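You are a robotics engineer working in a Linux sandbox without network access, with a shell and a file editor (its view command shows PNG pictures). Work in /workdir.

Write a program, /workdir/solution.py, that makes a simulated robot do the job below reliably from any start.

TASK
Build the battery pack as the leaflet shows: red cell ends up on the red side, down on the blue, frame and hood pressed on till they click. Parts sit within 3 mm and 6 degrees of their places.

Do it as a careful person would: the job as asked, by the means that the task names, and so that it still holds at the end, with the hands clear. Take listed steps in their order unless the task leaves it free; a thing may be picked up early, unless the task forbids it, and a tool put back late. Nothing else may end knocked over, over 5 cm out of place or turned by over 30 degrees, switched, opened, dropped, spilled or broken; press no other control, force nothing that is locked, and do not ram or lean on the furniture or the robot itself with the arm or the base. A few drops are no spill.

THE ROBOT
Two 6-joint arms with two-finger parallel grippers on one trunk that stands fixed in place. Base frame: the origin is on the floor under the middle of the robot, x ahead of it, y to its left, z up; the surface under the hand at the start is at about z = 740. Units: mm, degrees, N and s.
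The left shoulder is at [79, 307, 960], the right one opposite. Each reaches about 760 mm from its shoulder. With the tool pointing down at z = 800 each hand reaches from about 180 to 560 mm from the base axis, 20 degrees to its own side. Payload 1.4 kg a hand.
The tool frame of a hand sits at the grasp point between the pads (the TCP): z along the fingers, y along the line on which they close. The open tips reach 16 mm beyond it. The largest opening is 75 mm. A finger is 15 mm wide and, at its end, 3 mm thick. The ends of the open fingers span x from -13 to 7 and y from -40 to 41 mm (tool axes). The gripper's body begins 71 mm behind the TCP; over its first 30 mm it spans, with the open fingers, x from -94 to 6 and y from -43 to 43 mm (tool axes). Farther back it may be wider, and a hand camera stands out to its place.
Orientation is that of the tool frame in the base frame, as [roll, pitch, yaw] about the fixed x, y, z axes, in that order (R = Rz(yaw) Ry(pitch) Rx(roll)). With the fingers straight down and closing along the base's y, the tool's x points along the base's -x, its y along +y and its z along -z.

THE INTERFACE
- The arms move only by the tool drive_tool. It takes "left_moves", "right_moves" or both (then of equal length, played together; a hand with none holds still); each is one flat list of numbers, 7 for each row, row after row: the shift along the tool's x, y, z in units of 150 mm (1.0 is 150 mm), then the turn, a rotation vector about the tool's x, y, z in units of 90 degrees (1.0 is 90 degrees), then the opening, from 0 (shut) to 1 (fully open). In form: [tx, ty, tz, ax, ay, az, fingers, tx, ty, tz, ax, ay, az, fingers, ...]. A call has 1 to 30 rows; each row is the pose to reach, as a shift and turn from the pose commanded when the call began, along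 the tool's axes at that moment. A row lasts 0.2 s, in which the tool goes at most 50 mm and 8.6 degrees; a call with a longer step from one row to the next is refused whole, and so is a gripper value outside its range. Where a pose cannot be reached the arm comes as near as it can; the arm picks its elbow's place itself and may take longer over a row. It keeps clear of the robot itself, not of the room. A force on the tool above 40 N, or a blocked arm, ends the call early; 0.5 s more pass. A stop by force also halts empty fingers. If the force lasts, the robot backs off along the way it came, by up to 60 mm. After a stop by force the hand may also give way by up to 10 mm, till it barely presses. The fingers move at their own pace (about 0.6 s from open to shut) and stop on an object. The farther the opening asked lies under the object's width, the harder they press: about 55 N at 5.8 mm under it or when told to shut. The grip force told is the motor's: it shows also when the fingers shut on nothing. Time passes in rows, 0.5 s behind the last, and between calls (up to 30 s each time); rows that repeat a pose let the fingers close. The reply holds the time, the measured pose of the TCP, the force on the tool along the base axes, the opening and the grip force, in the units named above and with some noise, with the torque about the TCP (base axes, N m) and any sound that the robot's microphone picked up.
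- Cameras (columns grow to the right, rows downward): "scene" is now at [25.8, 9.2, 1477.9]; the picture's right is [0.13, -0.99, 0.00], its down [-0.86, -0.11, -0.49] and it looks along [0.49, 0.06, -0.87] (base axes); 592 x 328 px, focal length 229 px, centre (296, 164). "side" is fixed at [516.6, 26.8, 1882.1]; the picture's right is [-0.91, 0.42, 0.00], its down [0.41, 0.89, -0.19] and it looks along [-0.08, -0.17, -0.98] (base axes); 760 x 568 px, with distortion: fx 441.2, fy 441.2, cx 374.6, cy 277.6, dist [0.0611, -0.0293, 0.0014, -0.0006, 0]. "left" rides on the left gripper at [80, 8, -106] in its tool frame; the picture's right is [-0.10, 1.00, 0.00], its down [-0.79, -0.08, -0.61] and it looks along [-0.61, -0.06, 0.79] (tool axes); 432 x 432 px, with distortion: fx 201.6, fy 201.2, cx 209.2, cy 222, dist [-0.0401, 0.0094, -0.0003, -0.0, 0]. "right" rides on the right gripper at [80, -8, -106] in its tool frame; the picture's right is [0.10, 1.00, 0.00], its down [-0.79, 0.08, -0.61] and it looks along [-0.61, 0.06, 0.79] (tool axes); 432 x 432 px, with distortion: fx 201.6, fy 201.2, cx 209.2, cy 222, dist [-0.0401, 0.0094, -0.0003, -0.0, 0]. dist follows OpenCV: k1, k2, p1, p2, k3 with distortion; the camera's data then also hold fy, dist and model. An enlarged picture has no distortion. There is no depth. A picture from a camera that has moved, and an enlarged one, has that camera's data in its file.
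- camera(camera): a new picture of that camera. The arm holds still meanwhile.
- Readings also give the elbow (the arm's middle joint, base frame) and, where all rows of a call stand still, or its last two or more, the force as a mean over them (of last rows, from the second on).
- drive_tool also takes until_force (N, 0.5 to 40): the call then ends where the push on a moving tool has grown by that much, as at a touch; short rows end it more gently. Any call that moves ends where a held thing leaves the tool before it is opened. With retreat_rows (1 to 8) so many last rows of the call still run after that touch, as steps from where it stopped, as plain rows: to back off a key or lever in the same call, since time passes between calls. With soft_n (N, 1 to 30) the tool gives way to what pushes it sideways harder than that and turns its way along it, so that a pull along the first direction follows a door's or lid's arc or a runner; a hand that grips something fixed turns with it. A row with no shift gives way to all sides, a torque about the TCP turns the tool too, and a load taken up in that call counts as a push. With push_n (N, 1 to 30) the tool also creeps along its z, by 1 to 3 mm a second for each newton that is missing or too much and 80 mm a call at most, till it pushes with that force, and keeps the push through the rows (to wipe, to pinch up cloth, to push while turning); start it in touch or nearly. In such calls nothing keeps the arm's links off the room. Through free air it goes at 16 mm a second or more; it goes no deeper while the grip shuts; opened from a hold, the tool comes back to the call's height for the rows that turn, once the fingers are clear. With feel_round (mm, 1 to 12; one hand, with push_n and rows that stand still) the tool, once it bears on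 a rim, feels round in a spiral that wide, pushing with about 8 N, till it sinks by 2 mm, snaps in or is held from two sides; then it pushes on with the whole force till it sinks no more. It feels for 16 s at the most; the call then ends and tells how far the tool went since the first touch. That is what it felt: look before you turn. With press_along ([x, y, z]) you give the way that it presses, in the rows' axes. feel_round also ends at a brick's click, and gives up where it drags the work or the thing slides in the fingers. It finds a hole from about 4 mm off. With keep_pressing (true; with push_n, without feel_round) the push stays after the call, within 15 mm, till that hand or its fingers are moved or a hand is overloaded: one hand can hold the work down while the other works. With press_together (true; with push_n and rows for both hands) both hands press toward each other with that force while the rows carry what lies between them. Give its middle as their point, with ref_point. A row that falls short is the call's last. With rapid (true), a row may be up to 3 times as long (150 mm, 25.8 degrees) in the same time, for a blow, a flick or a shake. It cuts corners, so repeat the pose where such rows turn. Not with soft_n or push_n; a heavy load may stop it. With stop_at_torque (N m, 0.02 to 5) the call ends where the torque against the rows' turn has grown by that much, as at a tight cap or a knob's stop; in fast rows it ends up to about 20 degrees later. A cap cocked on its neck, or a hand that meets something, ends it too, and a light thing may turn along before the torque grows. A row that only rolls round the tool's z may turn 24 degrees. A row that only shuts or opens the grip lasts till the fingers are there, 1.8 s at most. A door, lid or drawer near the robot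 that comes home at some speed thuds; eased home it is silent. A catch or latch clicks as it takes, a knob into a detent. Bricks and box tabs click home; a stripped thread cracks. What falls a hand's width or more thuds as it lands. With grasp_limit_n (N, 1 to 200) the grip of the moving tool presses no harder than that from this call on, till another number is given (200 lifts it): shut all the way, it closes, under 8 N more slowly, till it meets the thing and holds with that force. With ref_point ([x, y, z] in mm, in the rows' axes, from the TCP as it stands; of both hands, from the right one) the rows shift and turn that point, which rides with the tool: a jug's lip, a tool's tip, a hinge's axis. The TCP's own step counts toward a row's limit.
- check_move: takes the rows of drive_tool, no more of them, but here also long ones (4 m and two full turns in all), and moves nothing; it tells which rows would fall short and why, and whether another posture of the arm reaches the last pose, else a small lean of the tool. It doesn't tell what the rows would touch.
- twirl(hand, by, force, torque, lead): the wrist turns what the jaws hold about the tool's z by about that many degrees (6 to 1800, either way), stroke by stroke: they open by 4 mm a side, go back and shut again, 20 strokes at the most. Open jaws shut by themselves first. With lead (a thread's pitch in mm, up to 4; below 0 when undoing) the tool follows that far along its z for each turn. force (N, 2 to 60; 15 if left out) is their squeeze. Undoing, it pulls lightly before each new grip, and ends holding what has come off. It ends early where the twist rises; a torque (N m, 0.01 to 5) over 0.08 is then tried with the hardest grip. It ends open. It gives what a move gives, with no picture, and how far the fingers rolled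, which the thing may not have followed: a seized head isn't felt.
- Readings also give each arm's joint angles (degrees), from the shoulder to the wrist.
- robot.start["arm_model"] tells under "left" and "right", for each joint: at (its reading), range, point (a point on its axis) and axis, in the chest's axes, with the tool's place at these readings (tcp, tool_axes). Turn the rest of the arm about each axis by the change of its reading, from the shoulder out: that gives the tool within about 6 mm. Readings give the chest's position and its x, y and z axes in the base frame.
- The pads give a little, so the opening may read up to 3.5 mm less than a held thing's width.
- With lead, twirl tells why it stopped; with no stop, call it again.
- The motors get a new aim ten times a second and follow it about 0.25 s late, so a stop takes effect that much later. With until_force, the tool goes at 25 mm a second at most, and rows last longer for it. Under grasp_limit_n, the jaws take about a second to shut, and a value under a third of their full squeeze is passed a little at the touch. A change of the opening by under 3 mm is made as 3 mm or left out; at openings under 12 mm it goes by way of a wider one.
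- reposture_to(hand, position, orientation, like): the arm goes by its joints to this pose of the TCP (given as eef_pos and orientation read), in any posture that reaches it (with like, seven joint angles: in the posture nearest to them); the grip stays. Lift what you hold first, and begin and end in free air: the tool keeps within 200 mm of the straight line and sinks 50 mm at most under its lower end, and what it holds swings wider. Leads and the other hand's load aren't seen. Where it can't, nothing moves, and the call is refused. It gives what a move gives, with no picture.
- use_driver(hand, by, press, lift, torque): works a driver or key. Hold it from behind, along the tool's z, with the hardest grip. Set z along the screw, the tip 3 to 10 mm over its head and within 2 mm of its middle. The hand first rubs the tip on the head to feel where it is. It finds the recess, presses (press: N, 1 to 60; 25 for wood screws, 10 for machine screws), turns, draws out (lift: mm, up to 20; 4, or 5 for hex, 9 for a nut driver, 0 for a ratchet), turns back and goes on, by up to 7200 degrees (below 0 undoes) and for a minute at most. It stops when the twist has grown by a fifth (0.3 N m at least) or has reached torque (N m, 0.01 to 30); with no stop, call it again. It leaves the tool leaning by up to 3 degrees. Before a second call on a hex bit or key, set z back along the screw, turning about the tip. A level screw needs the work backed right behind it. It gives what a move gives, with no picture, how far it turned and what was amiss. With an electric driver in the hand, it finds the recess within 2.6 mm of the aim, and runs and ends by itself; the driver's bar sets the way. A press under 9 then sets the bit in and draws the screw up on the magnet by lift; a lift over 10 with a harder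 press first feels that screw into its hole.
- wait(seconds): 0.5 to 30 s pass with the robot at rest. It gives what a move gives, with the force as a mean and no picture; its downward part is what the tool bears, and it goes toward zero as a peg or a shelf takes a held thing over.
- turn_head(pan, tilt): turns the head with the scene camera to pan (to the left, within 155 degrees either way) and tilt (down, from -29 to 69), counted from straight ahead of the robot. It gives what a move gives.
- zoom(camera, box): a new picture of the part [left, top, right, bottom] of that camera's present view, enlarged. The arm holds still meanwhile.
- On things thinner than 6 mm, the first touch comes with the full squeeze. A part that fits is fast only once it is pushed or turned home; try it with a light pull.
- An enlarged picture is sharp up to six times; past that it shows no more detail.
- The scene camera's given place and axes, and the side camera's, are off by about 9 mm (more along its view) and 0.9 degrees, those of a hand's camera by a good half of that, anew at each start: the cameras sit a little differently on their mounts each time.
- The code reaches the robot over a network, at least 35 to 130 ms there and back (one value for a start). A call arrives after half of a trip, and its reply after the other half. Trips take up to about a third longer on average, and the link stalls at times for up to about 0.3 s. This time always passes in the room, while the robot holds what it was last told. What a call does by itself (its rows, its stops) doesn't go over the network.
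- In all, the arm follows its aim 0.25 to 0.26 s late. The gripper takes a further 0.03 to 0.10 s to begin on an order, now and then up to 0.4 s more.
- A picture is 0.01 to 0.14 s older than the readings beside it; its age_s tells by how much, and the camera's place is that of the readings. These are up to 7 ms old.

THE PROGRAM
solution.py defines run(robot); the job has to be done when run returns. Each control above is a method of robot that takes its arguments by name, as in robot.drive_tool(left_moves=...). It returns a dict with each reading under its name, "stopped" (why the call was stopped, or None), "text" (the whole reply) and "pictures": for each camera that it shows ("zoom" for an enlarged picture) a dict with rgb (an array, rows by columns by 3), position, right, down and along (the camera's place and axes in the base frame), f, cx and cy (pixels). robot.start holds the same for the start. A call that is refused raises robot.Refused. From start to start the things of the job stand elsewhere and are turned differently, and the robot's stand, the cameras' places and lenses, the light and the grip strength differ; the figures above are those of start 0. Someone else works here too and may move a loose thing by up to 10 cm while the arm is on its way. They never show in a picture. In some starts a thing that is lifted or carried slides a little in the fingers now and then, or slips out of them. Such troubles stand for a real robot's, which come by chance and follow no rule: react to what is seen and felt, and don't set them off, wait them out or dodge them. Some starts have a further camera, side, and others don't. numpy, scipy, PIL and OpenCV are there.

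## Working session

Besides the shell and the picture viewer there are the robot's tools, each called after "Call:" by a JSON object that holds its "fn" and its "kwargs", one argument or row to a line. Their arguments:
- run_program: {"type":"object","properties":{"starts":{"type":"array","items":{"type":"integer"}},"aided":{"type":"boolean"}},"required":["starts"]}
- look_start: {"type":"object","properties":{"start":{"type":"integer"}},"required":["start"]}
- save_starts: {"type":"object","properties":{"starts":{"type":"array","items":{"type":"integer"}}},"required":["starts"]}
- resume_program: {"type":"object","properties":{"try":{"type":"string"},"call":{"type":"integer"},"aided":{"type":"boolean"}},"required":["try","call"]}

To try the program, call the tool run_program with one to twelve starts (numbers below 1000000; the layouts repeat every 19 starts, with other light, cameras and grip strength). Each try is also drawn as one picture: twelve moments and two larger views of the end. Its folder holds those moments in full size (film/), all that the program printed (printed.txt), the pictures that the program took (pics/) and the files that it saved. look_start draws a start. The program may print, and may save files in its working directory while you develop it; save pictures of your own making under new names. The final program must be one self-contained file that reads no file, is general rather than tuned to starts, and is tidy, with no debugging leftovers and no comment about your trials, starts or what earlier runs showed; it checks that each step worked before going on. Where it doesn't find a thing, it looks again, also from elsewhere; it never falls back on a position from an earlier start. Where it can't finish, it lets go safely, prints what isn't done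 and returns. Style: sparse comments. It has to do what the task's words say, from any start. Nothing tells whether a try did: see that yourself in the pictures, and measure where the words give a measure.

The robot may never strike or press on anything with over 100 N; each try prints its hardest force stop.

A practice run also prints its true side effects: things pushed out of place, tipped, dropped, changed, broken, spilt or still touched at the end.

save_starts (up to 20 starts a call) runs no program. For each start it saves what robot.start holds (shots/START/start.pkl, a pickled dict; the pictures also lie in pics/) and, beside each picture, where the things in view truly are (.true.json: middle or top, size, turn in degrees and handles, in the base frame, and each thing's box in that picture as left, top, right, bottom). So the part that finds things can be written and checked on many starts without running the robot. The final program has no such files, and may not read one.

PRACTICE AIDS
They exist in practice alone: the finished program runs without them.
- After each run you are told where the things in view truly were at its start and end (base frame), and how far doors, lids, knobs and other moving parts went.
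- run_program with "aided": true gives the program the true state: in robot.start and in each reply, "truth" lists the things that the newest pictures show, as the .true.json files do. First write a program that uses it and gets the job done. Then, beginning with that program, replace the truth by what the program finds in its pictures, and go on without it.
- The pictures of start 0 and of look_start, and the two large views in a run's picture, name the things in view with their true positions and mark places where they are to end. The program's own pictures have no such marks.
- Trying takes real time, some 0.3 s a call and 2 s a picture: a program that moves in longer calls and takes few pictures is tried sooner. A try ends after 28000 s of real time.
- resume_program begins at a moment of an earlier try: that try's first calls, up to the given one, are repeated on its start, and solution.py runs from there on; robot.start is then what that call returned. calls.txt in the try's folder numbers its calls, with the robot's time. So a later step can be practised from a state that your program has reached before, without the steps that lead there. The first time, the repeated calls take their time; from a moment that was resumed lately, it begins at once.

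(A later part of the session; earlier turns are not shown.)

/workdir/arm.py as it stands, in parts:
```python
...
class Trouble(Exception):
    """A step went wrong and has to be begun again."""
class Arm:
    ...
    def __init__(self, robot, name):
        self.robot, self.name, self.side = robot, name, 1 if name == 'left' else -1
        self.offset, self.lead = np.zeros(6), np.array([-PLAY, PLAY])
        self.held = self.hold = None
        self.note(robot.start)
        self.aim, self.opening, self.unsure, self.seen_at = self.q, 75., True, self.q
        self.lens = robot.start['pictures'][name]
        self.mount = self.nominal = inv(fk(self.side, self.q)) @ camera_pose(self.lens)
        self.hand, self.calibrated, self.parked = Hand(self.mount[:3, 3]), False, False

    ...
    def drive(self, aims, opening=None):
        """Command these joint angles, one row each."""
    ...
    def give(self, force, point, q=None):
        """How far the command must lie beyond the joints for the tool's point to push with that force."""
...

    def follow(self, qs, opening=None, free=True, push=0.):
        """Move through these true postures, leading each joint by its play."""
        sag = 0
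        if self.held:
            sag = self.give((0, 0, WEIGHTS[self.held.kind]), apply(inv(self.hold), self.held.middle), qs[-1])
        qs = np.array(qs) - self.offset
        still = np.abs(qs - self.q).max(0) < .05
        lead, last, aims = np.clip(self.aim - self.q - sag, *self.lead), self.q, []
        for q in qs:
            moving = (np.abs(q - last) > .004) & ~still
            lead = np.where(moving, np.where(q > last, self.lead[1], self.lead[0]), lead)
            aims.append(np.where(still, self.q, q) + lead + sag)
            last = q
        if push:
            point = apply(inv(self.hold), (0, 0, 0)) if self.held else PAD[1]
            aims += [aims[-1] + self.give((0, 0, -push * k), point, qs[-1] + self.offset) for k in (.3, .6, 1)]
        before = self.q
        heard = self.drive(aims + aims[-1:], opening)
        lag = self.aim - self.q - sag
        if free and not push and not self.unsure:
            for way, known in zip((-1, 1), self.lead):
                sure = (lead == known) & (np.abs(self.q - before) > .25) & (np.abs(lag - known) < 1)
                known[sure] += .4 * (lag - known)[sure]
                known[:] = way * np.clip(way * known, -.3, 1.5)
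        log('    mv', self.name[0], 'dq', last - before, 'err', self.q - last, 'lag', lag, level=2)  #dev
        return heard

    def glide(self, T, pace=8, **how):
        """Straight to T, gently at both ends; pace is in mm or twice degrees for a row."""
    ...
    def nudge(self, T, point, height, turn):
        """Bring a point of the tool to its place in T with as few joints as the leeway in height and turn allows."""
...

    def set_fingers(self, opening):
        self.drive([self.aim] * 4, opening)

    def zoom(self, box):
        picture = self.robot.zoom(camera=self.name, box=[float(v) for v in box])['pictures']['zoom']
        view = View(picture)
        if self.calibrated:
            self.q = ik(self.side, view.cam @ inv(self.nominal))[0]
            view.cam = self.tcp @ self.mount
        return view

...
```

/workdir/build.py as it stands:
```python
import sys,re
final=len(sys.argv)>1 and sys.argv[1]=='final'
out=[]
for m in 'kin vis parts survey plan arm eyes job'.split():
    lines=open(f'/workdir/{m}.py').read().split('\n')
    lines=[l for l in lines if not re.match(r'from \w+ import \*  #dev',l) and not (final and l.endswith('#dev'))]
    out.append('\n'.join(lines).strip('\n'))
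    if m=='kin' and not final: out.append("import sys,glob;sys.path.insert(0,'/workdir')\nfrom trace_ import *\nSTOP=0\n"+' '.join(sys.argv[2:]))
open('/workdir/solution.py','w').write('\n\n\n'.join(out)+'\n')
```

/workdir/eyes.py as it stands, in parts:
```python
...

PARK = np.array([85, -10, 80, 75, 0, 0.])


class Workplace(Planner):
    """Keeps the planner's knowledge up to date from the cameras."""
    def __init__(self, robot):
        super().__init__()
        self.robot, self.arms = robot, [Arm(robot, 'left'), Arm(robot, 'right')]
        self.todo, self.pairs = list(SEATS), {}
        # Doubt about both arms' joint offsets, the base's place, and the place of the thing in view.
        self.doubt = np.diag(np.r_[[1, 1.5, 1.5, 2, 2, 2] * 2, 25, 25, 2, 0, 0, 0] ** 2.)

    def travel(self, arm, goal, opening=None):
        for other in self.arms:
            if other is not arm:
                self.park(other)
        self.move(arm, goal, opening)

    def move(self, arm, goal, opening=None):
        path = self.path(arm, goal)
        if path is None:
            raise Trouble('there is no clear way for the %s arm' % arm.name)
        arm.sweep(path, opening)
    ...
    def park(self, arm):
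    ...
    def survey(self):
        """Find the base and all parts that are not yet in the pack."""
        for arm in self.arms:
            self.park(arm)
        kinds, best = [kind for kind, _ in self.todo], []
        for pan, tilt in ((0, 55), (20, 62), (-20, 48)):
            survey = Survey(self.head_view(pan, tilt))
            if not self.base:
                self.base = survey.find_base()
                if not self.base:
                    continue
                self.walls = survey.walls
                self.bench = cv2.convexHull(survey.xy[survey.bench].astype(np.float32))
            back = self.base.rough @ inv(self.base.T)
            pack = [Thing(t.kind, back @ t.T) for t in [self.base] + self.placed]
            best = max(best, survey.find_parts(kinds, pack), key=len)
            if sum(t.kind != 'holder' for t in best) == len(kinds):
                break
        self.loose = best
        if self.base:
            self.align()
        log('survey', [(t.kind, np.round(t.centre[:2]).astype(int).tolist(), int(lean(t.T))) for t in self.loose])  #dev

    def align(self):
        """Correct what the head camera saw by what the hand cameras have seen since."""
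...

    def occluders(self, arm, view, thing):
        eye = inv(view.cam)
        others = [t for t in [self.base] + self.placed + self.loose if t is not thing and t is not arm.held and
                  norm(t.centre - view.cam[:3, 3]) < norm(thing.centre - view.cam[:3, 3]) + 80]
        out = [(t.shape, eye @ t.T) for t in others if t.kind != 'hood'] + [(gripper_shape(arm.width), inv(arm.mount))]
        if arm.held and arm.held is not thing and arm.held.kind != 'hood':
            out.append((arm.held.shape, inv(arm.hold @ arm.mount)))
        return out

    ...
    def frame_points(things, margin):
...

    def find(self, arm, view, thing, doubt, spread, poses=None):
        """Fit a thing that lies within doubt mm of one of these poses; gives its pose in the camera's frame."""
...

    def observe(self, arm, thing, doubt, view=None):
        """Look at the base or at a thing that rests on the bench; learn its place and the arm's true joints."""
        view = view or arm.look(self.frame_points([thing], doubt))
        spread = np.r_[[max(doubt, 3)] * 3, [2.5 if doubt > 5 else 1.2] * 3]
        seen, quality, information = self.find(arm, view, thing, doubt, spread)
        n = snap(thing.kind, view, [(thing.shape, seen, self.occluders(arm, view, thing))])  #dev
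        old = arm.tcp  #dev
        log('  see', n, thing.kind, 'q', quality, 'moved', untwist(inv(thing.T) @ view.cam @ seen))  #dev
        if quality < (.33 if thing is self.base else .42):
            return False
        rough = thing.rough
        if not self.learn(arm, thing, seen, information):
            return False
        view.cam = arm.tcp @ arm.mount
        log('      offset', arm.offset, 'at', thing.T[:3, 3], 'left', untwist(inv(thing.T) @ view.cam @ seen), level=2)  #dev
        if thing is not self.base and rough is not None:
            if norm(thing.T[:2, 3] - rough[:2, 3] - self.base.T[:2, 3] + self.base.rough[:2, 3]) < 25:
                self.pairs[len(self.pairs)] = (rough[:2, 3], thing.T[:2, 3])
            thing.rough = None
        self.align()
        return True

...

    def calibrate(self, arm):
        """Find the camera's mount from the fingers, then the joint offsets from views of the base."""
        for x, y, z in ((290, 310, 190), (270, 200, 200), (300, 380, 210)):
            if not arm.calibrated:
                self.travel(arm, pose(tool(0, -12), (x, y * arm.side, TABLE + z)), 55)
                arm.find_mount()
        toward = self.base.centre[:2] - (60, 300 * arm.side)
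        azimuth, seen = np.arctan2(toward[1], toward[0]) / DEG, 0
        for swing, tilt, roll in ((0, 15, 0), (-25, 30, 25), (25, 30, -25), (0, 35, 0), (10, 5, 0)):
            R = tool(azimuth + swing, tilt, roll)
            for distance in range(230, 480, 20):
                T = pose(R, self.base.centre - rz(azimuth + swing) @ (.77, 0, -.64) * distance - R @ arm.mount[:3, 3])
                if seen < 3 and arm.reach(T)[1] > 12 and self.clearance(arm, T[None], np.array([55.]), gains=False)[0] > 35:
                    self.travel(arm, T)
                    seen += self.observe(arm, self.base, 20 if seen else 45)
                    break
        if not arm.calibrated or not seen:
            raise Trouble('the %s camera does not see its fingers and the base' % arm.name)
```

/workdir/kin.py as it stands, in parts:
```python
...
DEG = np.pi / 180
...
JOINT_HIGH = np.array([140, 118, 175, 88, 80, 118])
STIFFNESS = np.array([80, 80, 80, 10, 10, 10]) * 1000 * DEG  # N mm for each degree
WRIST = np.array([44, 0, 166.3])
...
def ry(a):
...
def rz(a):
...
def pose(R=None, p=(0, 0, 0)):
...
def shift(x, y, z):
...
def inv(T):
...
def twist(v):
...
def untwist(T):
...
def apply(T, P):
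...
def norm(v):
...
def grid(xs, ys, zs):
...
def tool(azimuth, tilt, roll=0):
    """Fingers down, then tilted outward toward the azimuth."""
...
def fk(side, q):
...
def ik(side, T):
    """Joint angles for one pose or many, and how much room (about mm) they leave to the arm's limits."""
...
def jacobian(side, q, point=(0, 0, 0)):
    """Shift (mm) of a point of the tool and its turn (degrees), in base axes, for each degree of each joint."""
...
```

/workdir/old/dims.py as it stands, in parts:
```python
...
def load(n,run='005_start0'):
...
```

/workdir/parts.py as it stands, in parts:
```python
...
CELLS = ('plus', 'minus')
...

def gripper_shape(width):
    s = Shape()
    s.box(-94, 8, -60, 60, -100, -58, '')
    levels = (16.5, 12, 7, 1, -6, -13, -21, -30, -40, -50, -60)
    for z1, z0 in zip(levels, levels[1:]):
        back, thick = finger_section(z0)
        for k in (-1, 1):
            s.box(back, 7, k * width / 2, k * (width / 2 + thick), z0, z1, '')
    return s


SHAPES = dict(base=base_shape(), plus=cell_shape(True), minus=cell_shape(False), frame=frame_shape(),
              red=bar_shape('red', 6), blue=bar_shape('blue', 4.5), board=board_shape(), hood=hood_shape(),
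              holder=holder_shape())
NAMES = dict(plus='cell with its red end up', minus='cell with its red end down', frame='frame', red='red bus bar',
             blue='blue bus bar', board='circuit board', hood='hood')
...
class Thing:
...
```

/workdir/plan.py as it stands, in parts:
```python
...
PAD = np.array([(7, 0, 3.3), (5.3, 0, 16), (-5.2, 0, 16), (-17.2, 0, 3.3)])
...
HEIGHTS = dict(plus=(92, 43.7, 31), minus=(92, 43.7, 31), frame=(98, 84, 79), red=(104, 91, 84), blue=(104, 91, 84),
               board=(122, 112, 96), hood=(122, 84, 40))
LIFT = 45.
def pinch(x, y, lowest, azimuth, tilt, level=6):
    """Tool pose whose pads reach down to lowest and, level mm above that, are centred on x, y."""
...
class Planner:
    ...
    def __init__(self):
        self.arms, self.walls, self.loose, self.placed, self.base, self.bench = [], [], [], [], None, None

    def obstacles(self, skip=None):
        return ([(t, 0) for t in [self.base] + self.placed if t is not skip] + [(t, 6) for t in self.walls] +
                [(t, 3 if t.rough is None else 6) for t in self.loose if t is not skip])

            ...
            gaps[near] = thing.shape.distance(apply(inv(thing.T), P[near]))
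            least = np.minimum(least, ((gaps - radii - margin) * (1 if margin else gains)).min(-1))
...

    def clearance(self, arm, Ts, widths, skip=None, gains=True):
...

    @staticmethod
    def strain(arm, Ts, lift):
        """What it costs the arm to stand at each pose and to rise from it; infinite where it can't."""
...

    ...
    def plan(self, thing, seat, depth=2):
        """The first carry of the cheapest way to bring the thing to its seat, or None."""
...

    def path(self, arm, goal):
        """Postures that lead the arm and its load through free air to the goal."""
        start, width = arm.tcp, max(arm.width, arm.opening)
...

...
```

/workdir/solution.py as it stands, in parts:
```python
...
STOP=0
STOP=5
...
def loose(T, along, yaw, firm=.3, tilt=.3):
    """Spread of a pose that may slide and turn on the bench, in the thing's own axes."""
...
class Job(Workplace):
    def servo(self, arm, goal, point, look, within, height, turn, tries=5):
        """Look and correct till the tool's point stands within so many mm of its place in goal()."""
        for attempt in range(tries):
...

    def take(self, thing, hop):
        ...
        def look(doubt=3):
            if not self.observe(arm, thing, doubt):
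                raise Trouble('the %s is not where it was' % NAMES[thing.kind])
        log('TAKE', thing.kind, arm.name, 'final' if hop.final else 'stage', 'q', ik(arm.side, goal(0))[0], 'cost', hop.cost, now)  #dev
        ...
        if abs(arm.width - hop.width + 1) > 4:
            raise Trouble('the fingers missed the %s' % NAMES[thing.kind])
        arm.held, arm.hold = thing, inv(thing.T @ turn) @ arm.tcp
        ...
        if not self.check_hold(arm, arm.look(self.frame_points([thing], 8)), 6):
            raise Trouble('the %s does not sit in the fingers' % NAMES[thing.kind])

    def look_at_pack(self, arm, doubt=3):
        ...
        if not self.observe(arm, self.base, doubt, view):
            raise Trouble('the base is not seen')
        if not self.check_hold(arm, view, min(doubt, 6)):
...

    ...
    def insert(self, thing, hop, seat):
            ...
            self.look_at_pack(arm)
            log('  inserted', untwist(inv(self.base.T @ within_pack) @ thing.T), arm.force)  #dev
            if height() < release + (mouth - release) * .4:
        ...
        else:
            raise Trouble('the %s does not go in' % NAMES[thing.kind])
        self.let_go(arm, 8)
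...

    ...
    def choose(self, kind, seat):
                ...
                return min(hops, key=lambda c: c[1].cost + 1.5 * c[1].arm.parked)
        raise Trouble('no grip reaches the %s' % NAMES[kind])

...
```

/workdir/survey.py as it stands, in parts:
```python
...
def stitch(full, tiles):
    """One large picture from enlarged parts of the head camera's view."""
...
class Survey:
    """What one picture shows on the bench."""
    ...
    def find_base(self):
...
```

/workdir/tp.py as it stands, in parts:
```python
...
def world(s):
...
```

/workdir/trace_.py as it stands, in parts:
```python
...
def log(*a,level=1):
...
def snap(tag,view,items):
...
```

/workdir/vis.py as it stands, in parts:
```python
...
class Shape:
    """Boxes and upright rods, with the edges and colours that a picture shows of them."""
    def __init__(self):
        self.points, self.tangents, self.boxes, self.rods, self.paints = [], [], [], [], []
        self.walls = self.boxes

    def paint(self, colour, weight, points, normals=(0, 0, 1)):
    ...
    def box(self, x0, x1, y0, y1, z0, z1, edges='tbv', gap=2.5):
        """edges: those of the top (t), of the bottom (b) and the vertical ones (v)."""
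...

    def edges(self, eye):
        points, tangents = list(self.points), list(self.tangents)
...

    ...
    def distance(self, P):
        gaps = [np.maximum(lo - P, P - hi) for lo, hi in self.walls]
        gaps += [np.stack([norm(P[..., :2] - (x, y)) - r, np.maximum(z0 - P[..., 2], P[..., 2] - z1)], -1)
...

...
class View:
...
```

```bash
cd /workdir && python3 - <<'E'
import re
def sub(fn,a,b,cnt=1):
    s=open(fn).read()
    assert a in s,(fn,a)
    open(fn,'w').write(s.replace(a,b,cnt))
sub('kin.py',"STIFFNESS = np.array([80, 80, 80, 10, 10, 10]) * 1000 * DEG  # N mm for each degree","STIFFNESS = np.array([80, 80, 80, 10, 10, 10]) * 1000 * DEG ** 2  # N mm for a degree squared")
sub('vis.py','''    def edges(self, eye):''','''    def joined(self, other, at):
        """This shape with another one standing at that point."""
        s = Shape()
        s.points, s.tangents = self.points + [p + at for p in other.points], self.tangents + other.tangents
        s.boxes += self.boxes + [box + at for box in other.boxes]
        s.rods = self.rods + [tuple(np.add(rod, (at[0], at[1], 0, at[2], at[2]))) for rod in other.rods]
        return s

    def edges(self, eye):''')
sub('vis.py','''        self.walls = self.boxes
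''','')
sub('vis.py','for lo, hi in self.walls]','for lo, hi in self.boxes]')
sub('parts.py','''def gripper_shape(width):
    s = Shape()
    s.box(-94, 8, -60, 60, -100, -58, '')
''','''def gripper_shape(width, whole=False):
    s = Shape()
    s.box(-94, 8, -60, 60, -100, -58, '')
    if whole:
        s.box(-90, 2, -46, 46, -260, -100, '')
        s.box(0, 105, -28, 28, -128, -84, '')
''')
sub('plan.py','''    def obstacles(self, skip=None):
        return ([(t, 0) for t in [self.base] + self.placed if t is not skip] + [(t, 6) for t in self.walls] +
''','''    def obstacles(self, skip=None):
        return ([(t, 0) for t in [self.base] + self.placed if t is not skip] + [(t, 6) for t in self.walls + self.hands] +
''')
sub('plan.py','''        self.arms, self.walls, self.loose, self.placed, self.base, self.bench = [], [], [], [], None, None
''','''        self.arms, self.walls, self.hands, self.loose, self.placed = [], [], [], [], []
        self.base = self.bench = None
''')
sub('plan.py','''    def path(self, arm, goal):
''','''    def fingertips(self, thing, spot, azimuths, width, arms=None):
        """The arm and pose that best set both fingertips down about a spot, with the cost of it."""
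        tilts = np.tile(np.arange(0, 72, 2), len(azimuths))
        Ts = np.array([pinch(*spot, a, t, .1) for a, t in zip(np.repeat(azimuths, 36), tilts)])
        best = (np.inf, None, None)
        for arm in arms or self.arms:
            cost = self.strain(arm, Ts, 25) + tilts / 8
            ok = np.isfinite(cost)
            if ok.any():
                room = self.clearance(arm, shift(0, 0, 2) @ Ts[ok], np.full(ok.sum(), width), thing)
                cost[ok] += np.where(room > 0, 20 / (np.clip(room, 0, 20) + 2), np.inf)
            best = min(best, (cost.min() + 2 * arm.parked, arm, Ts[cost.argmin()]), key=lambda c: c[0])
        return best

    def vantage(self, arm, point):
        """A pose from which this arm's camera watches a point of the pack from its own side."""
        choices = grid(range(25, 90, 10), range(270, 480, 30), range(0, 50, 8))
        Ts = np.array([pose(R, point - rz(-arm.side * azimuth) @ ry(62 - tilt * .7) @ (distance, 0, 0) - R @ arm.mount[:3, 3])
                       for azimuth, distance, tilt in choices for R in [tool(-arm.side * azimuth, tilt)]])
        cost = self.strain(arm, Ts, 0) + choices[:, 1] / 25 + np.abs(choices[:, 0] - 70) / 12 + np.abs(choices[:, 2] - 34) / 6
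        ok = np.isfinite(cost)
        cost[ok] += np.where(self.clearance(arm, Ts[ok], np.full(ok.sum(), 75.), gains=False) > 45, 0, np.inf)
        return Ts[cost.argmin()] if np.isfinite(cost.min()) else None

    def path(self, arm, goal):
''')
sub('arm.py','''    def follow(self, qs, opening=None, free=True, push=0.):''','''    def follow(self, qs, opening=None, free=True):''')
sub('arm.py','''        if push:
            point = apply(inv(self.hold), (0, 0, 0)) if self.held else PAD[1]
            aims += [aims[-1] + self.give((0, 0, -push * k), point, qs[-1] + self.offset) for k in (.3, .6, 1)]
''','')
sub('arm.py','''        if free and not push and not self.unsure:
            for way, known in zip((-1, 1), self.lead):
                sure = (lead == known) & (np.abs(self.q - before) > .25) & (np.abs(lag - known) < 1)
                known[sure] += .4 * (lag - known)[sure]
''','''        if free and not self.unsure:
            for way, known in zip((-1, 1), self.lead):
                sure = (lead == known) & ~still & (np.abs(lag - known) < 1.2)
                known[sure] += .45 * (lag - known)[sure]
''')
sub('arm.py','''    def set_fingers(self, opening):''','''    def push(self, forces, point, rows=4):
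        """Press straight down with a point of the tool, harder each time, till a click is heard; then ease off."""
        rest, per_newton, start = self.aim, self.give((0, 0, -1), point), apply(self.tcp, point)
        clicked = False
        for force in forces:
            aim = rest + per_newton * force
            clicked = 'click' in self.drive(list(np.linspace(self.aim, aim, rows + 1)[1:]) + [aim] * 2).lower()
            moved = apply(self.tcp, point) - start
            log('    push', force, 'moved', moved, 'force', self.force, 'dq', self.q - rest, clicked)  #dev
            if clicked or norm(moved[:2]) > 9 or moved[2] < -22:
                break
            rest = rest + np.linalg.solve(jacobian(self.side, self.q, point), [0, 0, moved[2], 0, 0, 0])
            start = start + (0, 0, moved[2])
        self.drive(np.linspace(self.aim, self.q, 4 + int(force / 4))[1:])
        return clicked

    def set_fingers(self, opening):''')
sub('arm.py','''            self.q = ik(self.side, view.cam @ inv(self.nominal))[0]
''','''            log('    zq', ik(self.side, view.cam @ inv(self.nominal))[0] - self.q)  #dev
            self.q = ik(self.side, view.cam @ inv(self.nominal))[0]
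''')
sub('arm.py','''        self.lens = robot.start['pictures'][name]
''','''        if name not in robot.start.get('pictures', {}): robot.start.setdefault('pictures', {}).update(robot.camera(camera=name)['pictures'])  #dev
        self.lens = robot.start['pictures'][name]
''')

# ---- eyes
s=open('eyes.py').read()
s=s.replace('''        # Doubt about both arms' joint offsets, the base's place, and the place of the thing in view.
        self.doubt = np.diag(np.r_[[1, 1.5, 1.5, 2, 2, 2] * 2, 25, 25, 2, 0, 0, 0] ** 2.)
''','''        self.doubt = np.diag(np.r_[[1, 1.5, 1.5, 2, 2, 2] * 2, 25, 25, 2, np.zeros(9)] ** 2.)
''')
s=s.replace('''PARK = np.array([85, -10, 80, 75, 0, 0.])
''','''PARK = np.array([85, -10, 80, 75, 0, 0.])
# What the filter estimates: joint offsets, the places of the base and of a loose thing, and the seat of a part in the fingers.
JOINTS, BASE, LOOSE, HOLD = np.arange(12).reshape(2, 6), np.arange(12, 15), np.arange(15, 18), np.arange(18, 24)
''')
s=s.replace('''    def travel(self, arm, goal, opening=None):
        for other in self.arms:
            if other is not arm:
                self.park(other)
        self.move(arm, goal, opening)

    def move(self, arm, goal, opening=None):
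        path = self.path(arm, goal)
        if path is None:
''','''    def other(self, arm):
        return self.arms[arm is self.arms[0]]

    def travel(self, arm, goal, opening=None):
        self.park(self.other(arm))
        self.move(arm, goal, opening)

    def beside(self, arm, plan, *args):
        """Plan for one arm with the other one's hand in the way."""
        other = self.other(arm)
        self.hands = [] if other.parked else [Thing('hand', other.tcp, gripper_shape(other.width, True))]
        self.hands += [Thing(other.held.kind, other.tcp @ inv(other.hold))] if other.held else []
        result, self.hands = plan(arm, *args), []
        return result

    def move(self, arm, goal, opening=None):
        path = self.beside(arm, self.path, goal)
        if path is None:
''')
s=s.replace("pack = [Thing(t.kind, back @ t.T) for t in","pack = [Thing(t.kind, back @ t.T, t.shape) for t in")
a=s.index('    def occluders(');b=s.index('    @staticmethod\n    def frame_points')
s=s[:a]+'''    def occluders(self, arm, view, thing):
        eye, far = inv(view.cam), norm(thing.centre - view.cam[:3, 3]) + 80
        out = [(t.shape, eye @ t.T) for t in [self.base] + self.placed + self.loose
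               if t is not thing and t.kind != 'hood' and norm(t.centre - view.cam[:3, 3]) < far]
        return out + [(gripper_shape(each.width, each is not arm), eye @ each.tcp) for each in self.arms
                      if each is arm or not each.parked]

'''+s[b:]
a=s.index('    def observe(');b=s.index('    def calibrate(')
s=s[:a]+'''    def carry_on(self):
        for arm in self.arms:
            if arm.held:
                arm.held.T = arm.tcp @ inv(arm.hold)

    def observe(self, arm, things, doubt):
        """Take a picture of these things, which lie within doubt mm of their known places; tells which were seen."""
        self.carry_on()
        view = arm.look(self.frame_points(things, max(doubt, 4)))
        self.carry_on()
        return [self.locate(arm, view, thing, doubt if thing is things[0] else min(doubt, 6)) for thing in things]

    def locate(self, arm, view, thing, doubt):
        spread = np.r_[[max(doubt, 3)] * 3, [2.5 if doubt > 5 or thing is arm.held else 1.5] * 3]
        seen, quality, information = self.find(arm, view, thing, doubt, spread)
        n = snap(thing.kind, view, [(thing.shape, seen, self.occluders(arm, view, thing))])  #dev
        log('  see', n, arm.name[0], thing.kind, 'q', quality, 'moved', untwist(inv(thing.T) @ view.cam @ seen))  #dev
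        rough = thing.rough
        if quality < (.33 if thing is self.base else .42) or not self.learn(arm, thing, seen, information):
            return False
        view.cam = arm.tcp @ arm.mount
        self.carry_on()
        log('      offset', arm.offset, 'at', thing.T[:3, 3], 'left', untwist(inv(thing.T) @ view.cam @ seen), level=2)  #dev
        if thing is not self.base and rough is not None:
            if norm(thing.T[:2, 3] - rough[:2, 3] - self.base.T[:2, 3] + self.base.rough[:2, 3]) < 25:
                self.pairs[len(self.pairs)] = (rough[:2, 3], thing.T[:2, 3])
            thing.rough = None
        self.align()
        return True

    def forget(self, slots, spread):
        self.doubt[slots], self.doubt[:, slots] = 0, 0
        self.doubt[slots, slots] = np.square(spread)

    def learn(self, arm, thing, seen, information):
        """Kalman step from the pose of a thing in the arm's camera."""
        holder = next((each for each in self.arms if each.held is thing), None)
        self.forget(LOOSE, (50, 50, 30))
        for each, joints in zip(self.arms, JOINTS):
            moved, each.seen_at = np.abs(each.q - each.seen_at), each.q
            if moved.max() > .03:
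                self.doubt[joints, joints] += (.05 + np.minimum(moved, .5) * (.3, .1, .1, .15, .2, .2)) ** 2
                self.doubt[joints, joints] += min(.006 * norm(moved), .5) ** 2
                self.doubt[HOLD, HOLD] += np.square([.3, .15, .3, .5, .8, .5]) * bool(each.held)

        def tcp(each, x):
            return fk(each.side, each.q + each.offset + x[JOINTS[self.arms.index(each)]])

        def slid(T, x):
            return pose(rz(x[2]), T[:3, 3] + (x[0], x[1], 0)) @ pose(T[:3, :3])

        def hold(x):
            return holder.hold @ shift(0, 0, 11) @ twist(x[HOLD]) @ shift(0, 0, -11)

        def miss(x):
            place = tcp(holder, x) @ inv(hold(x)) if holder else slid(thing.T, x[BASE if thing is self.base else LOOSE])
            return untwist(inv(place) @ tcp(arm, x) @ arm.mount @ seen)
        error = miss(np.zeros(24))
        J = np.array([miss(step) - error for step in np.eye(24) * .01]).T * 100
        ray = np.r_[inv(seen)[:3, 3] - thing.middle, 0, 0, 0]
        noise = np.linalg.inv(information) + np.diag([.15, .15, .15, .2, .2, .2]) ** 2 + np.outer(ray, ray) * .003 ** 2
        S = np.linalg.inv(J @ self.doubt @ J.T + noise)
        if holder is arm and error @ S @ error > 25:
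            log('  SLIP', error @ S @ error)  #dev
            self.forget(HOLD, (8, 2, 8, 8, 15, 8))
            S = np.linalg.inv(J @ self.doubt @ J.T + noise)
        if error @ S @ error > 60:
            log('  GATE', error @ S @ error)  #dev
            return False
        gain = self.doubt @ J.T @ S
        x, self.doubt = -gain @ error, self.doubt - gain @ J @ self.doubt
        if thing is not self.base and not holder:
            thing.T = slid(thing.T, x[LOOSE])
        for holder, joints in zip(self.arms, JOINTS):
            holder.offset = holder.offset + x[joints]
            holder.hold = holder.held and hold(x)
        change = slid(self.base.T, x[BASE]) @ inv(self.base.T)
        for part in self.placed + [self.base]:
            part.T = change @ part.T
        return True

'''+s[b:]
s=s.replace("seen += self.observe(arm, self.base, 20 if seen else 45)","seen += self.observe(arm, [self.base], 20 if seen else 45)[0]")
open('eyes.py','w').write(s)
E
cat > job.py <<'E'
from eyes import *  #dev

WITHIN = dict(plus=1., minus=1., frame=.8, red=.6, blue=.6, board=.9, hood=.7)
# Where the fingertips press on a part: height over its underside, opening, and the forces to try.
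PRESSES = dict(plus=(70, 6, (2, 4)), minus=(70, 6, (2, 4)), frame=(12, 23, (3, 7, 11, 15, 19, 23, 27, 31, 34)),
               red=(8, 70, (2, 5)), blue=(8, 70, (2, 5)), board=(18.8, 3, (2, 5)), hood=(83, 56, (3, 7, 11, 15, 19, 23, 27, 31, 34)))


class Job(Workplace):
    def servo(self, arm, goal, point, look, within, height, turn, tries=4):
        """Look and correct till the tool's point stands within so many mm of its place in goal()."""
        for attempt in range(tries + 1):
            look()
            error = apply(goal(), point()) - apply(arm.tcp, point())
            twisted = norm(untwist(inv(arm.tcp) @ goal())[3:])
            log('   servo', error, twisted)  #dev
            if norm(error[:2]) < within * (1 + .1 * attempt) and abs(error[2]) < 1.3 * height and twisted < 1.7 * turn:
                return True
            if attempt < tries:
                arm.nudge(goal(), point(), height, turn)
        return False

    def check_hold(self, arm):
        if not any(self.observe(arm, [arm.held], doubt)[0] for doubt in (6, 16)):
            raise Trouble('the %s does not sit in the fingers' % NAMES[arm.held.kind])

    def take(self, thing, hop):
        arm = hop.arm
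        turn = inv(thing.T) @ hop.source

        def goal(up):
            return shift(0, 0, up) @ thing.T @ turn @ hop.grip

        def look(doubt=3):
            if not self.observe(arm, [thing], doubt)[0]:
                raise Trouble('the %s is not where it was' % NAMES[thing.kind])
        log('TAKE', thing.kind, arm.name, 'final' if hop.final else 'stage', 'q', ik(arm.side, goal(0))[0], 'cost', hop.cost, now)  #dev
        self.travel(arm, goal(LIFT), hop.gap)
        look(18)
        arm.glide(goal(22))
        self.servo(arm, lambda: goal(22), lambda: PAD[1], look, 2, 3, 1.5, 3)
        arm.glide(goal(0), 4)
        self.servo(arm, lambda: goal(0), lambda: PAD[1], look, 1.4, 1.3, 1.2)
        arm.set_fingers(0)
        log('  gripped', arm.width, hop.width)  #dev
        if abs(arm.width - hop.width + 1) > 4:
            raise Trouble('the fingers missed the %s' % NAMES[thing.kind])
        thing.T = thing.T @ turn
        arm.held, arm.hold = thing, inv(thing.T) @ arm.tcp
        self.forget(HOLD, (2, 2, 2, 2, 3, 2))
        arm.glide(shift(0, 0, LIFT) @ arm.tcp, 6, free=False)
        self.check_hold(arm)

    def watcher(self, arm, height):
        """Bring the other hand to where its camera sees the top of the pack."""
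        other = self.other(arm)
        T = self.beside(other, self.vantage, apply(self.base.T, (0, 0, height)))
        if T is not None:
            self.move(other, T, 75)
            log('WATCH', inv(self.base.T) @ other.tcp @ other.mount[:, 3], other.q)  #dev
            if self.observe(other, [self.base], 14)[0]:
                return other
        return None

    def look_at_pack(self, arm, watcher, doubt=3):
        base, held = self.observe(arm, [self.base, arm.held], doubt) if arm.held.kind != 'hood' else (False, False)
        if not held:
            self.check_hold(arm)
        if not (watcher and all(self.observe(watcher, [self.base, arm.held], doubt)) or base):
            raise Trouble('the base is not seen')

    def let_go(self, arm, gap):
        arm.set_fingers(arm.width + gap)
        arm.held = None
        arm.glide(shift(0, 0, 30) @ arm.tcp, 5, free=False)

    def set_down(self, thing, hop):
        arm = hop.arm
        self.travel(arm, shift(0, 0, LIFT) @ hop.target @ arm.hold)
        self.check_hold(arm)
        arm.glide(shift(0, 0, 8) @ hop.target @ arm.hold)
        arm.glide(shift(0, 0, -3) @ hop.target @ arm.hold, 2, free=False)
        self.carry_on()
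        log('  down', untwist(inv(hop.target) @ thing.T))  #dev
        arm.follow([arm.q + arm.offset], free=False)
        thing.T = hop.target
        self.let_go(arm, hop.gap - hop.width)
        self.observe(arm, [thing], 10)

    def insert(self, thing, hop, seat):
        arm, (hover, mouth, release) = hop.arm, HEIGHTS[thing.kind]
        within_pack = inv(self.base.T) @ hop.target
        cell = thing.kind in CELLS
        aside = np.array([np.sign(seat[0, 3]) * 2.5 * cell, 0])

        def goal(z, off):
            return self.base.T @ shift(*off, z - release) @ within_pack @ arm.hold

        def point():
            return inv(arm.hold)[:3, 3]

        def look(doubt=3):
            self.look_at_pack(arm, watcher, doubt)

        def is_in():
            look()
            log('  inserted', untwist(inv(self.base.T @ within_pack) @ thing.T), arm.force)  #dev
            return (inv(self.base.T) @ thing.T)[2, 3] < release + min((mouth - release) * .4, 8)
        log('INSERT', thing.kind, 'q', ik(arm.side, goal(mouth, aside))[0], now)  #dev
        self.travel(arm, goal(hover, aside))
        watcher = None if cell else self.watcher(arm, mouth)
        look(14)
        if hover - mouth > 20:
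            arm.glide(goal(hover - 3, aside), 4)
            self.servo(arm, lambda: goal(hover - 3, aside), point, look, 1.8, 2.5, .8, 3)
            arm.glide(goal(mouth + 10, aside), 6, free=False)
            look()
        for off in ((0, 0), (0, 0), (.8, 0), (-.8, 0), (0, .8), (0, -.8)):
            arm.glide(goal(mouth + 3, off), 3)
            self.servo(arm, lambda: goal(mouth + 3, off), point, look, WITHIN[thing.kind], 1.5, .6, 6)
            arm.glide(goal(release, off), 2, free=False)
            if is_in():
                break
            arm.push([2.5], point())
            if is_in():
                break
            arm.glide(goal(mouth + 8, off), 4, free=False)
        else:
            raise Trouble('the %s does not go in' % NAMES[thing.kind])
        self.let_go(arm, 8)
        self.loose.remove(thing)
        self.settle(thing, seat, watcher or arm)

    def misfit(self, arm, thing, seat):
        """Pose of a part against its seat, or None if it is not seen there."""
        thing.T, most = self.base.T @ seat, HEIGHTS[thing.kind][1] - seat[2, 3] + 2
        view = arm.look(self.frame_points([self.base, thing], 8))
        self.placed.append(thing)
        self.locate(arm, view, self.base, 5)
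        self.placed.remove(thing)
        spread = np.array([2, 2, 3, 2, 2, 2])
        seen, quality, _ = self.find(arm, view, thing, 2.5, spread, [shift(0, 0, z) @ thing.T for z in np.arange(0, most, 3)])
        n = snap('seated', view, [(thing.shape, seen, self.occluders(arm, view, thing))])  #dev
        error = untwist(inv(thing.T) @ view.cam @ seen)
        log('  seated', n, thing.kind, quality, error)  #dev
        return error if quality > .35 else None

    def press(self, thing, seat, proud):
        top, width, forces = PRESSES[thing.kind]
        thing.T = self.base.T @ seat
        yaw = np.arctan2(self.base.T[1, 0], self.base.T[0, 0]) / DEG
        swings = range(-60, 61, 10) if thing.kind in CELLS else (0,) if thing.kind in ('red', 'blue') else (-10, 0, 10)
        cost, arm, T = self.fingertips(thing, apply(thing.T, (0, 0, top + proud)), yaw + np.array(swings), width)
        if np.isinf(cost):
            raise Trouble('no hand reaches the %s to press it' % NAMES[thing.kind])
        T = inv(self.base.T) @ T

        def goal(up):
            return self.base.T @ shift(0, 0, up) @ T
        log('PRESS', thing.kind, arm.name, ik(arm.side, goal(0))[0], now)  #dev
        self.placed.append(thing)
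        if norm(arm.tcp[:3, 3] - goal(0)[:3, 3]) > 70:
            self.travel(arm, goal(25), width)
        else:
            arm.glide(goal(25), opening=width)
        self.observe(arm, [self.base], 8)
        arm.glide(goal(6), 4)
        self.servo(arm, lambda: goal(6), lambda: PAD[1], lambda: self.observe(arm, [self.base], 3), 1.5, 2, 1.5, 3)
        arm.glide(goal(-1), 2, free=False)
        clicked = arm.push(forces, PAD[1])
        arm.glide(goal(25), 5, free=False)
        self.placed.remove(thing)
        return clicked

    def settle(self, thing, seat, arm):
        """Press the part home where it needs that, and see that it sits."""
        clicks = thing.kind in ('frame', 'hood')
        clicked = False
        for attempt in range(4):
            error = self.misfit(arm, thing, seat)
            if error is None:
                break
            if abs(error[2]) < 1.8 and clicked == clicks:
                if thing.kind in CELLS or thing.kind == 'frame':
                    self.base.shape = self.base.shape.joined(thing.shape, seat[:3, 3])
                else:
                    self.placed.append(thing)
                return
            clicked = self.press(thing, seat, max(error[2], 0)) and clicks
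        raise Trouble('the %s does not sit in its place' % NAMES[thing.kind])

    def choose(self, kind, seat):
        things = [t for t in self.loose if t.kind == kind]
        for depth in (0, 2):
            hops = [(t, self.plan(t, seat, depth)) for t in things]
            hops = [(t, hop) for t, hop in hops if hop]
            if hops:
                return min(hops, key=lambda c: c[1].cost + 1.5 * c[1].arm.parked)
        raise Trouble('no grip reaches the %s' % NAMES[kind])

    def build(self):
        skipped, self.todo = self.todo[:SKIP], self.todo[SKIP:]  #dev
        self.survey()
        for kind, seat in skipped:  #dev
            if kind in CELLS or kind == 'frame': self.base.shape = self.base.shape.joined(SHAPES[kind], seat[:3, 3])  #dev
            else: self.placed.append(Thing(kind, self.base.T @ seat))  #dev
        if SKIP: self.survey()  #dev
        for arm in self.arms:
            self.calibrate(arm)
        while self.todo:
            kind, seat = self.todo[0]
            thing, hop = self.choose(kind, seat)
            self.take(thing, hop)
            if hop.final:
                self.insert(thing, hop, seat)
                self.todo.pop(0)
                if len(self.todo) <= STOP: break  #dev
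            else:
                self.set_down(thing, hop)
        for arm in self.arms:
            self.park(arm)


def run(robot):
    Job(robot).build()
E
sed -i 's/STOP=0\\n"+'"' '"'.join/STOP=SKIP=0\\n"+'"';'"'.join/' build.py; cat build.py | tail -3; python3 build.py dev STOP=1 SKIP=6 && python3 -c "import ast;ast.parse(open('solution.py').read())"
python3 - <<'E'
import sys;sys.argv=['x']
from tp import *
for s in (0,3,5,8,9):
    P=world(s)
    for a in P.arms: a.mount=shift(80,8*a.side,-106);a.parked=False
    for arm in P.arms:
        P.hands=[Thing('hand',P.base.T@pinch(0,0,115,0,50),gripper_shape(40,True))]
        T=P.vantage(arm,apply(P.base.T,(0,0,84)));P.hands=[]
        print(s,arm.name,None if T is None else (np.round(apply(inv(P.base.T)@T,arm.mount[:3,3])),np.round(ik(arm.side,T)[0])))
E
```

```text
    out.append('\n'.join(lines).strip('\n'))
    if m=='kin' and not final: out.append("import sys,glob;sys.path.insert(0,'/workdir')\nfrom trace_ import *\nSTOP=SKIP=0\n"+';'.join(sys.argv[2:]))
open('/workdir/solution.py','w').write('\n\n\n'.join(out)+'\n')
0 L (array([-126.,  270.,  285.]), array([-17.,  27.,  72.,  52.,  29.,  41.]))
0 R (array([ -71., -264.,  269.]), array([  7.,  40.,  55.,  69., -37., -63.]))
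3 L (array([-123.,  263.,  241.]), array([-25.,  44.,  54.,  41.,  28.,  29.]))
3 R (array([-123., -263.,  241.]), array([ -8.,  39.,  60.,  63., -45., -66.]))
5 L (array([-182.,  259.,  255.]), array([-2., 32., 70., 44., 36., 42.]))
5 R (array([-182., -259.,  255.]), array([ 17.,  35.,  66.,  37., -27., -28.]))
8 L (array([-182.,  259.,  255.]), array([-14.,  34.,  68.,  37.,  29.,  30.]))
8 R (array([-182., -259.,  255.]), array([  5.,  32.,  71.,  42., -35., -39.]))
9 L (array([-123.,  263.,  241.]), array([11., 41., 57., 67., 46., 69.]))
9 R (array([-123., -263.,  241.]), array([ 27.,  47.,  50.,  42., -27., -27.]))
```

Call:
{"fn": "resume_program", "kwargs": {
  "try": "009_start0",
  "call": 291
}}

```text
start 0: the program crashed; ended at 453 s after 39 calls; force stops 0; side effects: none; picture: runs/010_start0/film.png
truly, at the start (base frame, mm): green pack cell middle [613.0, 86.0, 775.0], turned -39.0 degrees; green pack cell middle [519.0, 355.0, 775.0], turned -179.0 degrees; green pack cell middle [417.0, -35.0, 775.0], turned 68.0 degrees; green pack cell middle [500.0, 143.0, 779.0], turned -95.0 degrees; green pack cell middle [454.0, 197.0, 779.0], turned -95.0 degrees; green pack cell middle [508.0, 242.0, 779.0], turned -95.0 degrees; red bus bar middle [463.0, -233.0, 754.0], turned -24.0 degrees; blue bus bar middle [423.0, -150.0, 754.0], turned -162.0 degrees; green circuit board middle [425.0, -397.0, 749.0], turned 97.0 degrees; white spacer frame middle [318.0, 59.0, 749.0], turned -158.0 degrees; clear pack hood middle [553.0, -473.0, 773.0], turned 1.0 degrees; thing middle [521.0, 565.0, 778.0], turned -90.0 degrees; yellow cell holder middle [479.0, 195.0, 751.0], turned -95.0 degrees; thing middle [627.0, 565.0, 778.0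], turned -90.0 degrees; thing middle [519.0, -645.0, 779.0], turned -90.0 degrees
truly, at the end (base frame, mm): green pack cell middle [567.0, -66.0, 789.0], turned -58.0 degrees; green pack cell middle [568.0, -41.0, 789.0], turned 146.0 degrees; green pack cell middle [567.0, -14.0, 789.0], turned 57.0 degrees; green pack cell middle [593.0, -41.0, 789.0], turned -101.0 degrees; green pack cell middle [593.0, -66.0, 789.0], turned -123.0 degrees; green pack cell middle [594.0, -15.0, 789.0], turned -121.0 degrees; red bus bar middle [463.0, -233.0, 754.0], turned -24.0 degrees; blue bus bar middle [423.0, -150.0, 754.0], turned -162.0 degrees; green circuit board middle [425.0, -397.0, 749.0], turned 97.0 degrees; white spacer frame middle [318.0, 59.0, 749.0], turned -158.0 degrees; clear pack hood middle [553.0, -473.0, 773.0], turned 1.0 degrees
Traceback (most recent call last):
  File "solution.py", line 1617, in run
    Job(robot).build()
    ~~~~~~~~~~~~~~~~^^
  File "solution.py", line 1597, in build
    if kind in CELLS or kind == 'frame': self.base.shape = self.base.shape.joined(SHAPES[kind], seat[:3, 3])  #dev
                                                           ^^^^^^^^^^^^^^^
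AttributeError: 'NoneType' object has no attribute 'shape'
```

```bash
cd /workdir && python3 - <<'E'
s=open('job.py').read()
a=s.index("        skipped, self.todo =");b=s.index("        for arm in self.arms:\n            self.calibrate(arm)")
s=s[:a]+'''        skipped, self.todo = self.todo[:SKIP], self.todo[SKIP:]  #dev
        if FROM:  #dev
            S = Survey(View(stitch(*pickle.load(open('/workdir/runs/%s/survey0.pkl' % FROM, 'rb')))))  #dev
            self.base, self.walls, self.bench = S.find_base(), S.walls, cv2.convexHull(S.xy[S.bench].astype(np.float32))  #dev
        for kind, seat in skipped:  #dev
            if kind in CELLS or kind == 'frame': self.base.shape = self.base.shape.joined(SHAPES[kind], seat[:3, 3])  #dev
            else: self.placed.append(Thing(kind, self.base.T @ seat))  #dev
        self.survey()
'''+s[b:]
open('job.py','w').write(s)
E
sed -i 's/STOP=SKIP=0/STOP=SKIP=FROM=0/' build.py; python3 build.py dev STOP=1 SKIP=6 "FROM='009_start0'"
```

```text
(no output)
```

Call:
{"fn": "resume_program", "kwargs": {
  "try": "009_start0",
  "call": 291
}}

```text
start 0: the program crashed; ended at 524 s after 48 calls; force stops 0; side effects: tp frame is still touched; picture: runs/011_start0/film.png
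truly, at the start (base frame, mm): green pack cell middle [613.0, 86.0, 775.0], turned -39.0 degrees; green pack cell middle [519.0, 355.0, 775.0], turned -179.0 degrees; green pack cell middle [417.0, -35.0, 775.0], turned 68.0 degrees; green pack cell middle [500.0, 143.0, 779.0], turned -95.0 degrees; green pack cell middle [454.0, 197.0, 779.0], turned -95.0 degrees; green pack cell middle [508.0, 242.0, 779.0], turned -95.0 degrees; red bus bar middle [463.0, -233.0, 754.0], turned -24.0 degrees; blue bus bar middle [423.0, -150.0, 754.0], turned -162.0 degrees; green circuit board middle [425.0, -397.0, 749.0], turned 97.0 degrees; white spacer frame middle [318.0, 59.0, 749.0], turned -158.0 degrees; clear pack hood middle [553.0, -473.0, 773.0], turned 1.0 degrees; thing middle [521.0, 565.0, 778.0], turned -90.0 degrees; yellow cell holder middle [479.0, 195.0, 751.0], turned -95.0 degrees; thing middle [627.0, 565.0, 778.0], turned -90.0 degrees; thing middle [519.0, -645.0, 779.0], turned -90.0 degrees
truly, at the end (base frame, mm): green pack cell middle [567.0, -66.0, 789.0], turned -58.0 degrees; green pack cell middle [568.0, -41.0, 789.0], turned 146.0 degrees; green pack cell middle [567.0, -14.0, 789.0], turned 57.0 degrees; green pack cell middle [593.0, -41.0, 789.0], turned -101.0 degrees; green pack cell middle [593.0, -66.0, 789.0], turned -123.0 degrees; green pack cell middle [594.0, -15.0, 789.0], turned -121.0 degrees; red bus bar middle [463.0, -233.0, 754.0], turned -24.0 degrees; blue bus bar middle [423.0, -150.0, 754.0], turned -162.0 degrees; green circuit board middle [425.0, -397.0, 749.0], turned 97.0 degrees; white spacer frame middle [318.0, 64.0, 751.0], turned -159.0 degrees; clear pack hood middle [553.0, -473.0, 773.0], turned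 1.0 degrees; yellow cell holder middle [476.0, 193.0, 751.0], turned -95.0 degrees; pack base middle [581.0, -40.0, 781.0], turned -90.0 degrees
Traceback (most recent call last):
  File "solution.py", line 1619, in run
    Job(robot).build()
    ~~~~~~~~~~~~~~~~^^
  File "solution.py", line 1607, in build
    self.take(thing, hop)
    ~~~~~~~~~^^^^^^^^^^^^
  File "solution.py", line 1439, in take
    raise Trouble('the fingers missed the %s' % NAMES[thing.kind])
<run_path>.Trouble: the fingers missed the frame
```

```bash
cd /workdir && grep -v "offset" runs/011_start0/log.txt | tail -42 | cut -c1-200; ls runs/011_start0/s | tail -5; cat mont.py
```

```text
    mv l dq [-0.32  0.72 -0.7  -1.24 -1.87 -0.85] err [-0.04 -0.06  0.06 -0.2   0.25  0.21] lag [-0.26  0.56 -0.56 -0.4  -0.6  -0.51]
    mv r dq [ 0.7   0.35  0.15 -1.77  2.29  2.83] err [0.15 0.2  0.38 0.43 0.43 0.04] lag [ 0.15  0.3   0.12 -1.03 -0.08  0.26]
survey [('holder', [477, 201], 0), ('red', [465, -228], 0), ('board', [426, -393], 0), ('blue', [424, -145], 0), ('frame', [318, 65], 0), ('hood', [556, -469], 90)]
    mv l dq [-83.16  22.84  25.05  -0.8   -0.72   1.64] err [ 0.13  0.04  0.17 -0.51 -0.08  0.42] lag [-0.43  0.46  0.33 -0.09 -0.27 -0.12]
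mount left [-7.55  4.22  5.32 -0.06  0.07  0.08] 0.78
    mv l dq [-35.01  42.75 -59.59  -9.85   0.34  -2.66] err [-0.17 -0.44  0.06 -0.52  0.45 -0.15] lag [-0.19  0.93 -0.56  0.15 -0.1  -0.15]
    zq [ 0.01 -0.39  0.66 -0.32  0.09 -0.01]
  see 2 l base q 0.73 moved [-8.4  -6.23 -4.56  0.14  2.85 -0.91]
    mv l dq [  0.08  -7.13  16.47 -18.67  13.06  47.21] err [ 0.19  0.47 -0.08  0.33 -0.21 -0.37] lag [ 0.11 -0.97  0.5  -0.47  0.36  0.48]
    zq [ 0.03 -0.21  0.38 -0.03  0.18  0.07]
  see 3 l base q 0.74 moved [ 1.97  1.14  2.38 -0.32 -0.06 -0.26]
    mv l dq [  0.94   6.01  -9.53   2.4  -23.81 -92.92] err [ 0.02 -0.02 -0.01  0.42 -0.07  0.07] lag [ 0.2   0.7  -0.52  0.18 -0.24 -0.31]
    zq [ 0.02 -0.23  0.39 -0.23  0.1   0.08]
  see 4 l base q 0.76 moved [ 0.54  4.13 -2.08  0.36  0.    0.42]
    mv l dq [117.23 -63.95  26.36  30.25  11.64  46.38] err [ 0.16 -0.34  0.3   0.13  0.38  0.21] lag [ 0.05 -0.37  0.16  0.28 -0.14  0.07]
    mv r dq [83.08 22.64 24.7  -1.35  0.11 -1.79] err [ 0.16  0.18  0.35 -0.45  0.32 -0.53] lag [ 0.14  0.32  0.15 -0.15  0.03  0.23]
mount right [ 5.47  7.15 -0.22 -0.54 -0.39  0.18] 0.77
    mv r dq [ 29.23  39.04 -47.5  -18.62  -0.29   3.91] err [-0.01 -0.19 -0.32 -0.21 -0.43  0.19] lag [ 0.24  0.6  -0.18 -0.19  0.08  0.11]
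    zq [-0.01  0.02  0.09 -0.07  0.05 -0.01]
  see 6 r base q 0.75 moved [-16.55   1.15  -6.35  -0.14   2.84   4.33]
    mv r dq [ -0.17  -8.85  16.48 -16.69  10.84  43.61] err [-0.27  0.34  0.23 -0.17 -0.24 -0.14] lag [-0.03 -0.84  0.11 -0.13  0.45  0.36]
    zq [ 0.   -0.    0.17 -0.11  0.11 -0.07]
  see 7 r base q 0.75 moved [ 1.29 -3.95  0.82  0.15  0.09 -0.21]
    mv r dq [ -1.12  -4.93   8.71  -4.75 -24.82 -94.72] err [-0.03  0.1   0.18 -0.19  0.06  0.17] lag [-0.15 -0.75  0.06 -0.03 -0.21 -0.23]
    zq [-0.04 -0.04  0.24 -0.33  0.01 -0.03]
  see 8 r base q 0.75 moved [ 0.25  1.93  0.5  -0.19 -0.   -0.2 ]
TAKE frame right final q [ 41.9   42.83 102.16  18.8  -37.14 -64.34] cost 5.10 [512.6]
    mv r dq [ 15.58  -1.68  16.8   -3.59 -25.11 -17.9 ] err [ 0.04 -0.01 -0.23 -0.16  0.23 -0.04] lag [ 0.19 -0.69  0.39  0.03 -0.42 -0.1 ]
    zq [-0.1   0.08 -0.01 -0.12 -0.05 -0.05]
  see 9 r frame q 0.77 moved [ 5.84 -1.44 -0.14 -0.56 -0.48  0.52]
    mv r dq [ 0.6   3.22  0.97 -4.26 -0.38  0.09] err [ 0.07 -0.33  0.17  0.28  0.09  0.38] lag [ 0.14  0.83  0.09 -0.34 -0.38 -0.1 ]
    zq [-0.06  0.05  0.08 -0.3  -0.02  0.01]
  see 10 r frame q 0.79 moved [ 0.45  0.32 -0.27 -0.12 -0.12 -0.08]
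   servo [ 0.25  0.9  -1.15] 0.36
    mv r dq [ 0.05  3.24  0.71 -4.07 -0.07 -0.24] err [ 0.1  -0.04 -0.4   0.69  0.11 -0.06] lag [ 0.03  0.69  0.59 -0.88 -0.44 -0.06]
    zq [-0.11  0.06  0.13 -0.35 -0.09  0.01]
  see 11 r frame q 0.77 moved [ 0.04 -0.02 -0.2  -0.06 -0.12 -0.01]
   servo [-0.45 -0.26 -0.93] 0.10
  gripped 28.90 35
007_base.jpg
008_base.jpg
009_frame.jpg
010_frame.jpg
011_frame.jpg
import sys
from PIL import Image
def mont(files,out,cols=2,scale=1.0):
    ims=[Image.open(f).convert('RGB') for f in files]
    ims=[i.resize((int(i.width*scale),int(i.height*scale)),Image.LANCZOS) for i in ims]
    w=max(i.width for i in ims);h=max(i.height for i in ims)
    rows=(len(ims)+cols-1)//cols
    M=Image.new('RGB',(w*cols,h*rows))
    for k,i in enumerate(ims): M.paste(i,((k%cols)*w,(k//cols)*h))
    M.save(out)
if __name__=='__main__':
    mont(sys.argv[4:],sys.argv[1],int(sys.argv[2]),float(sys.argv[3]))
```

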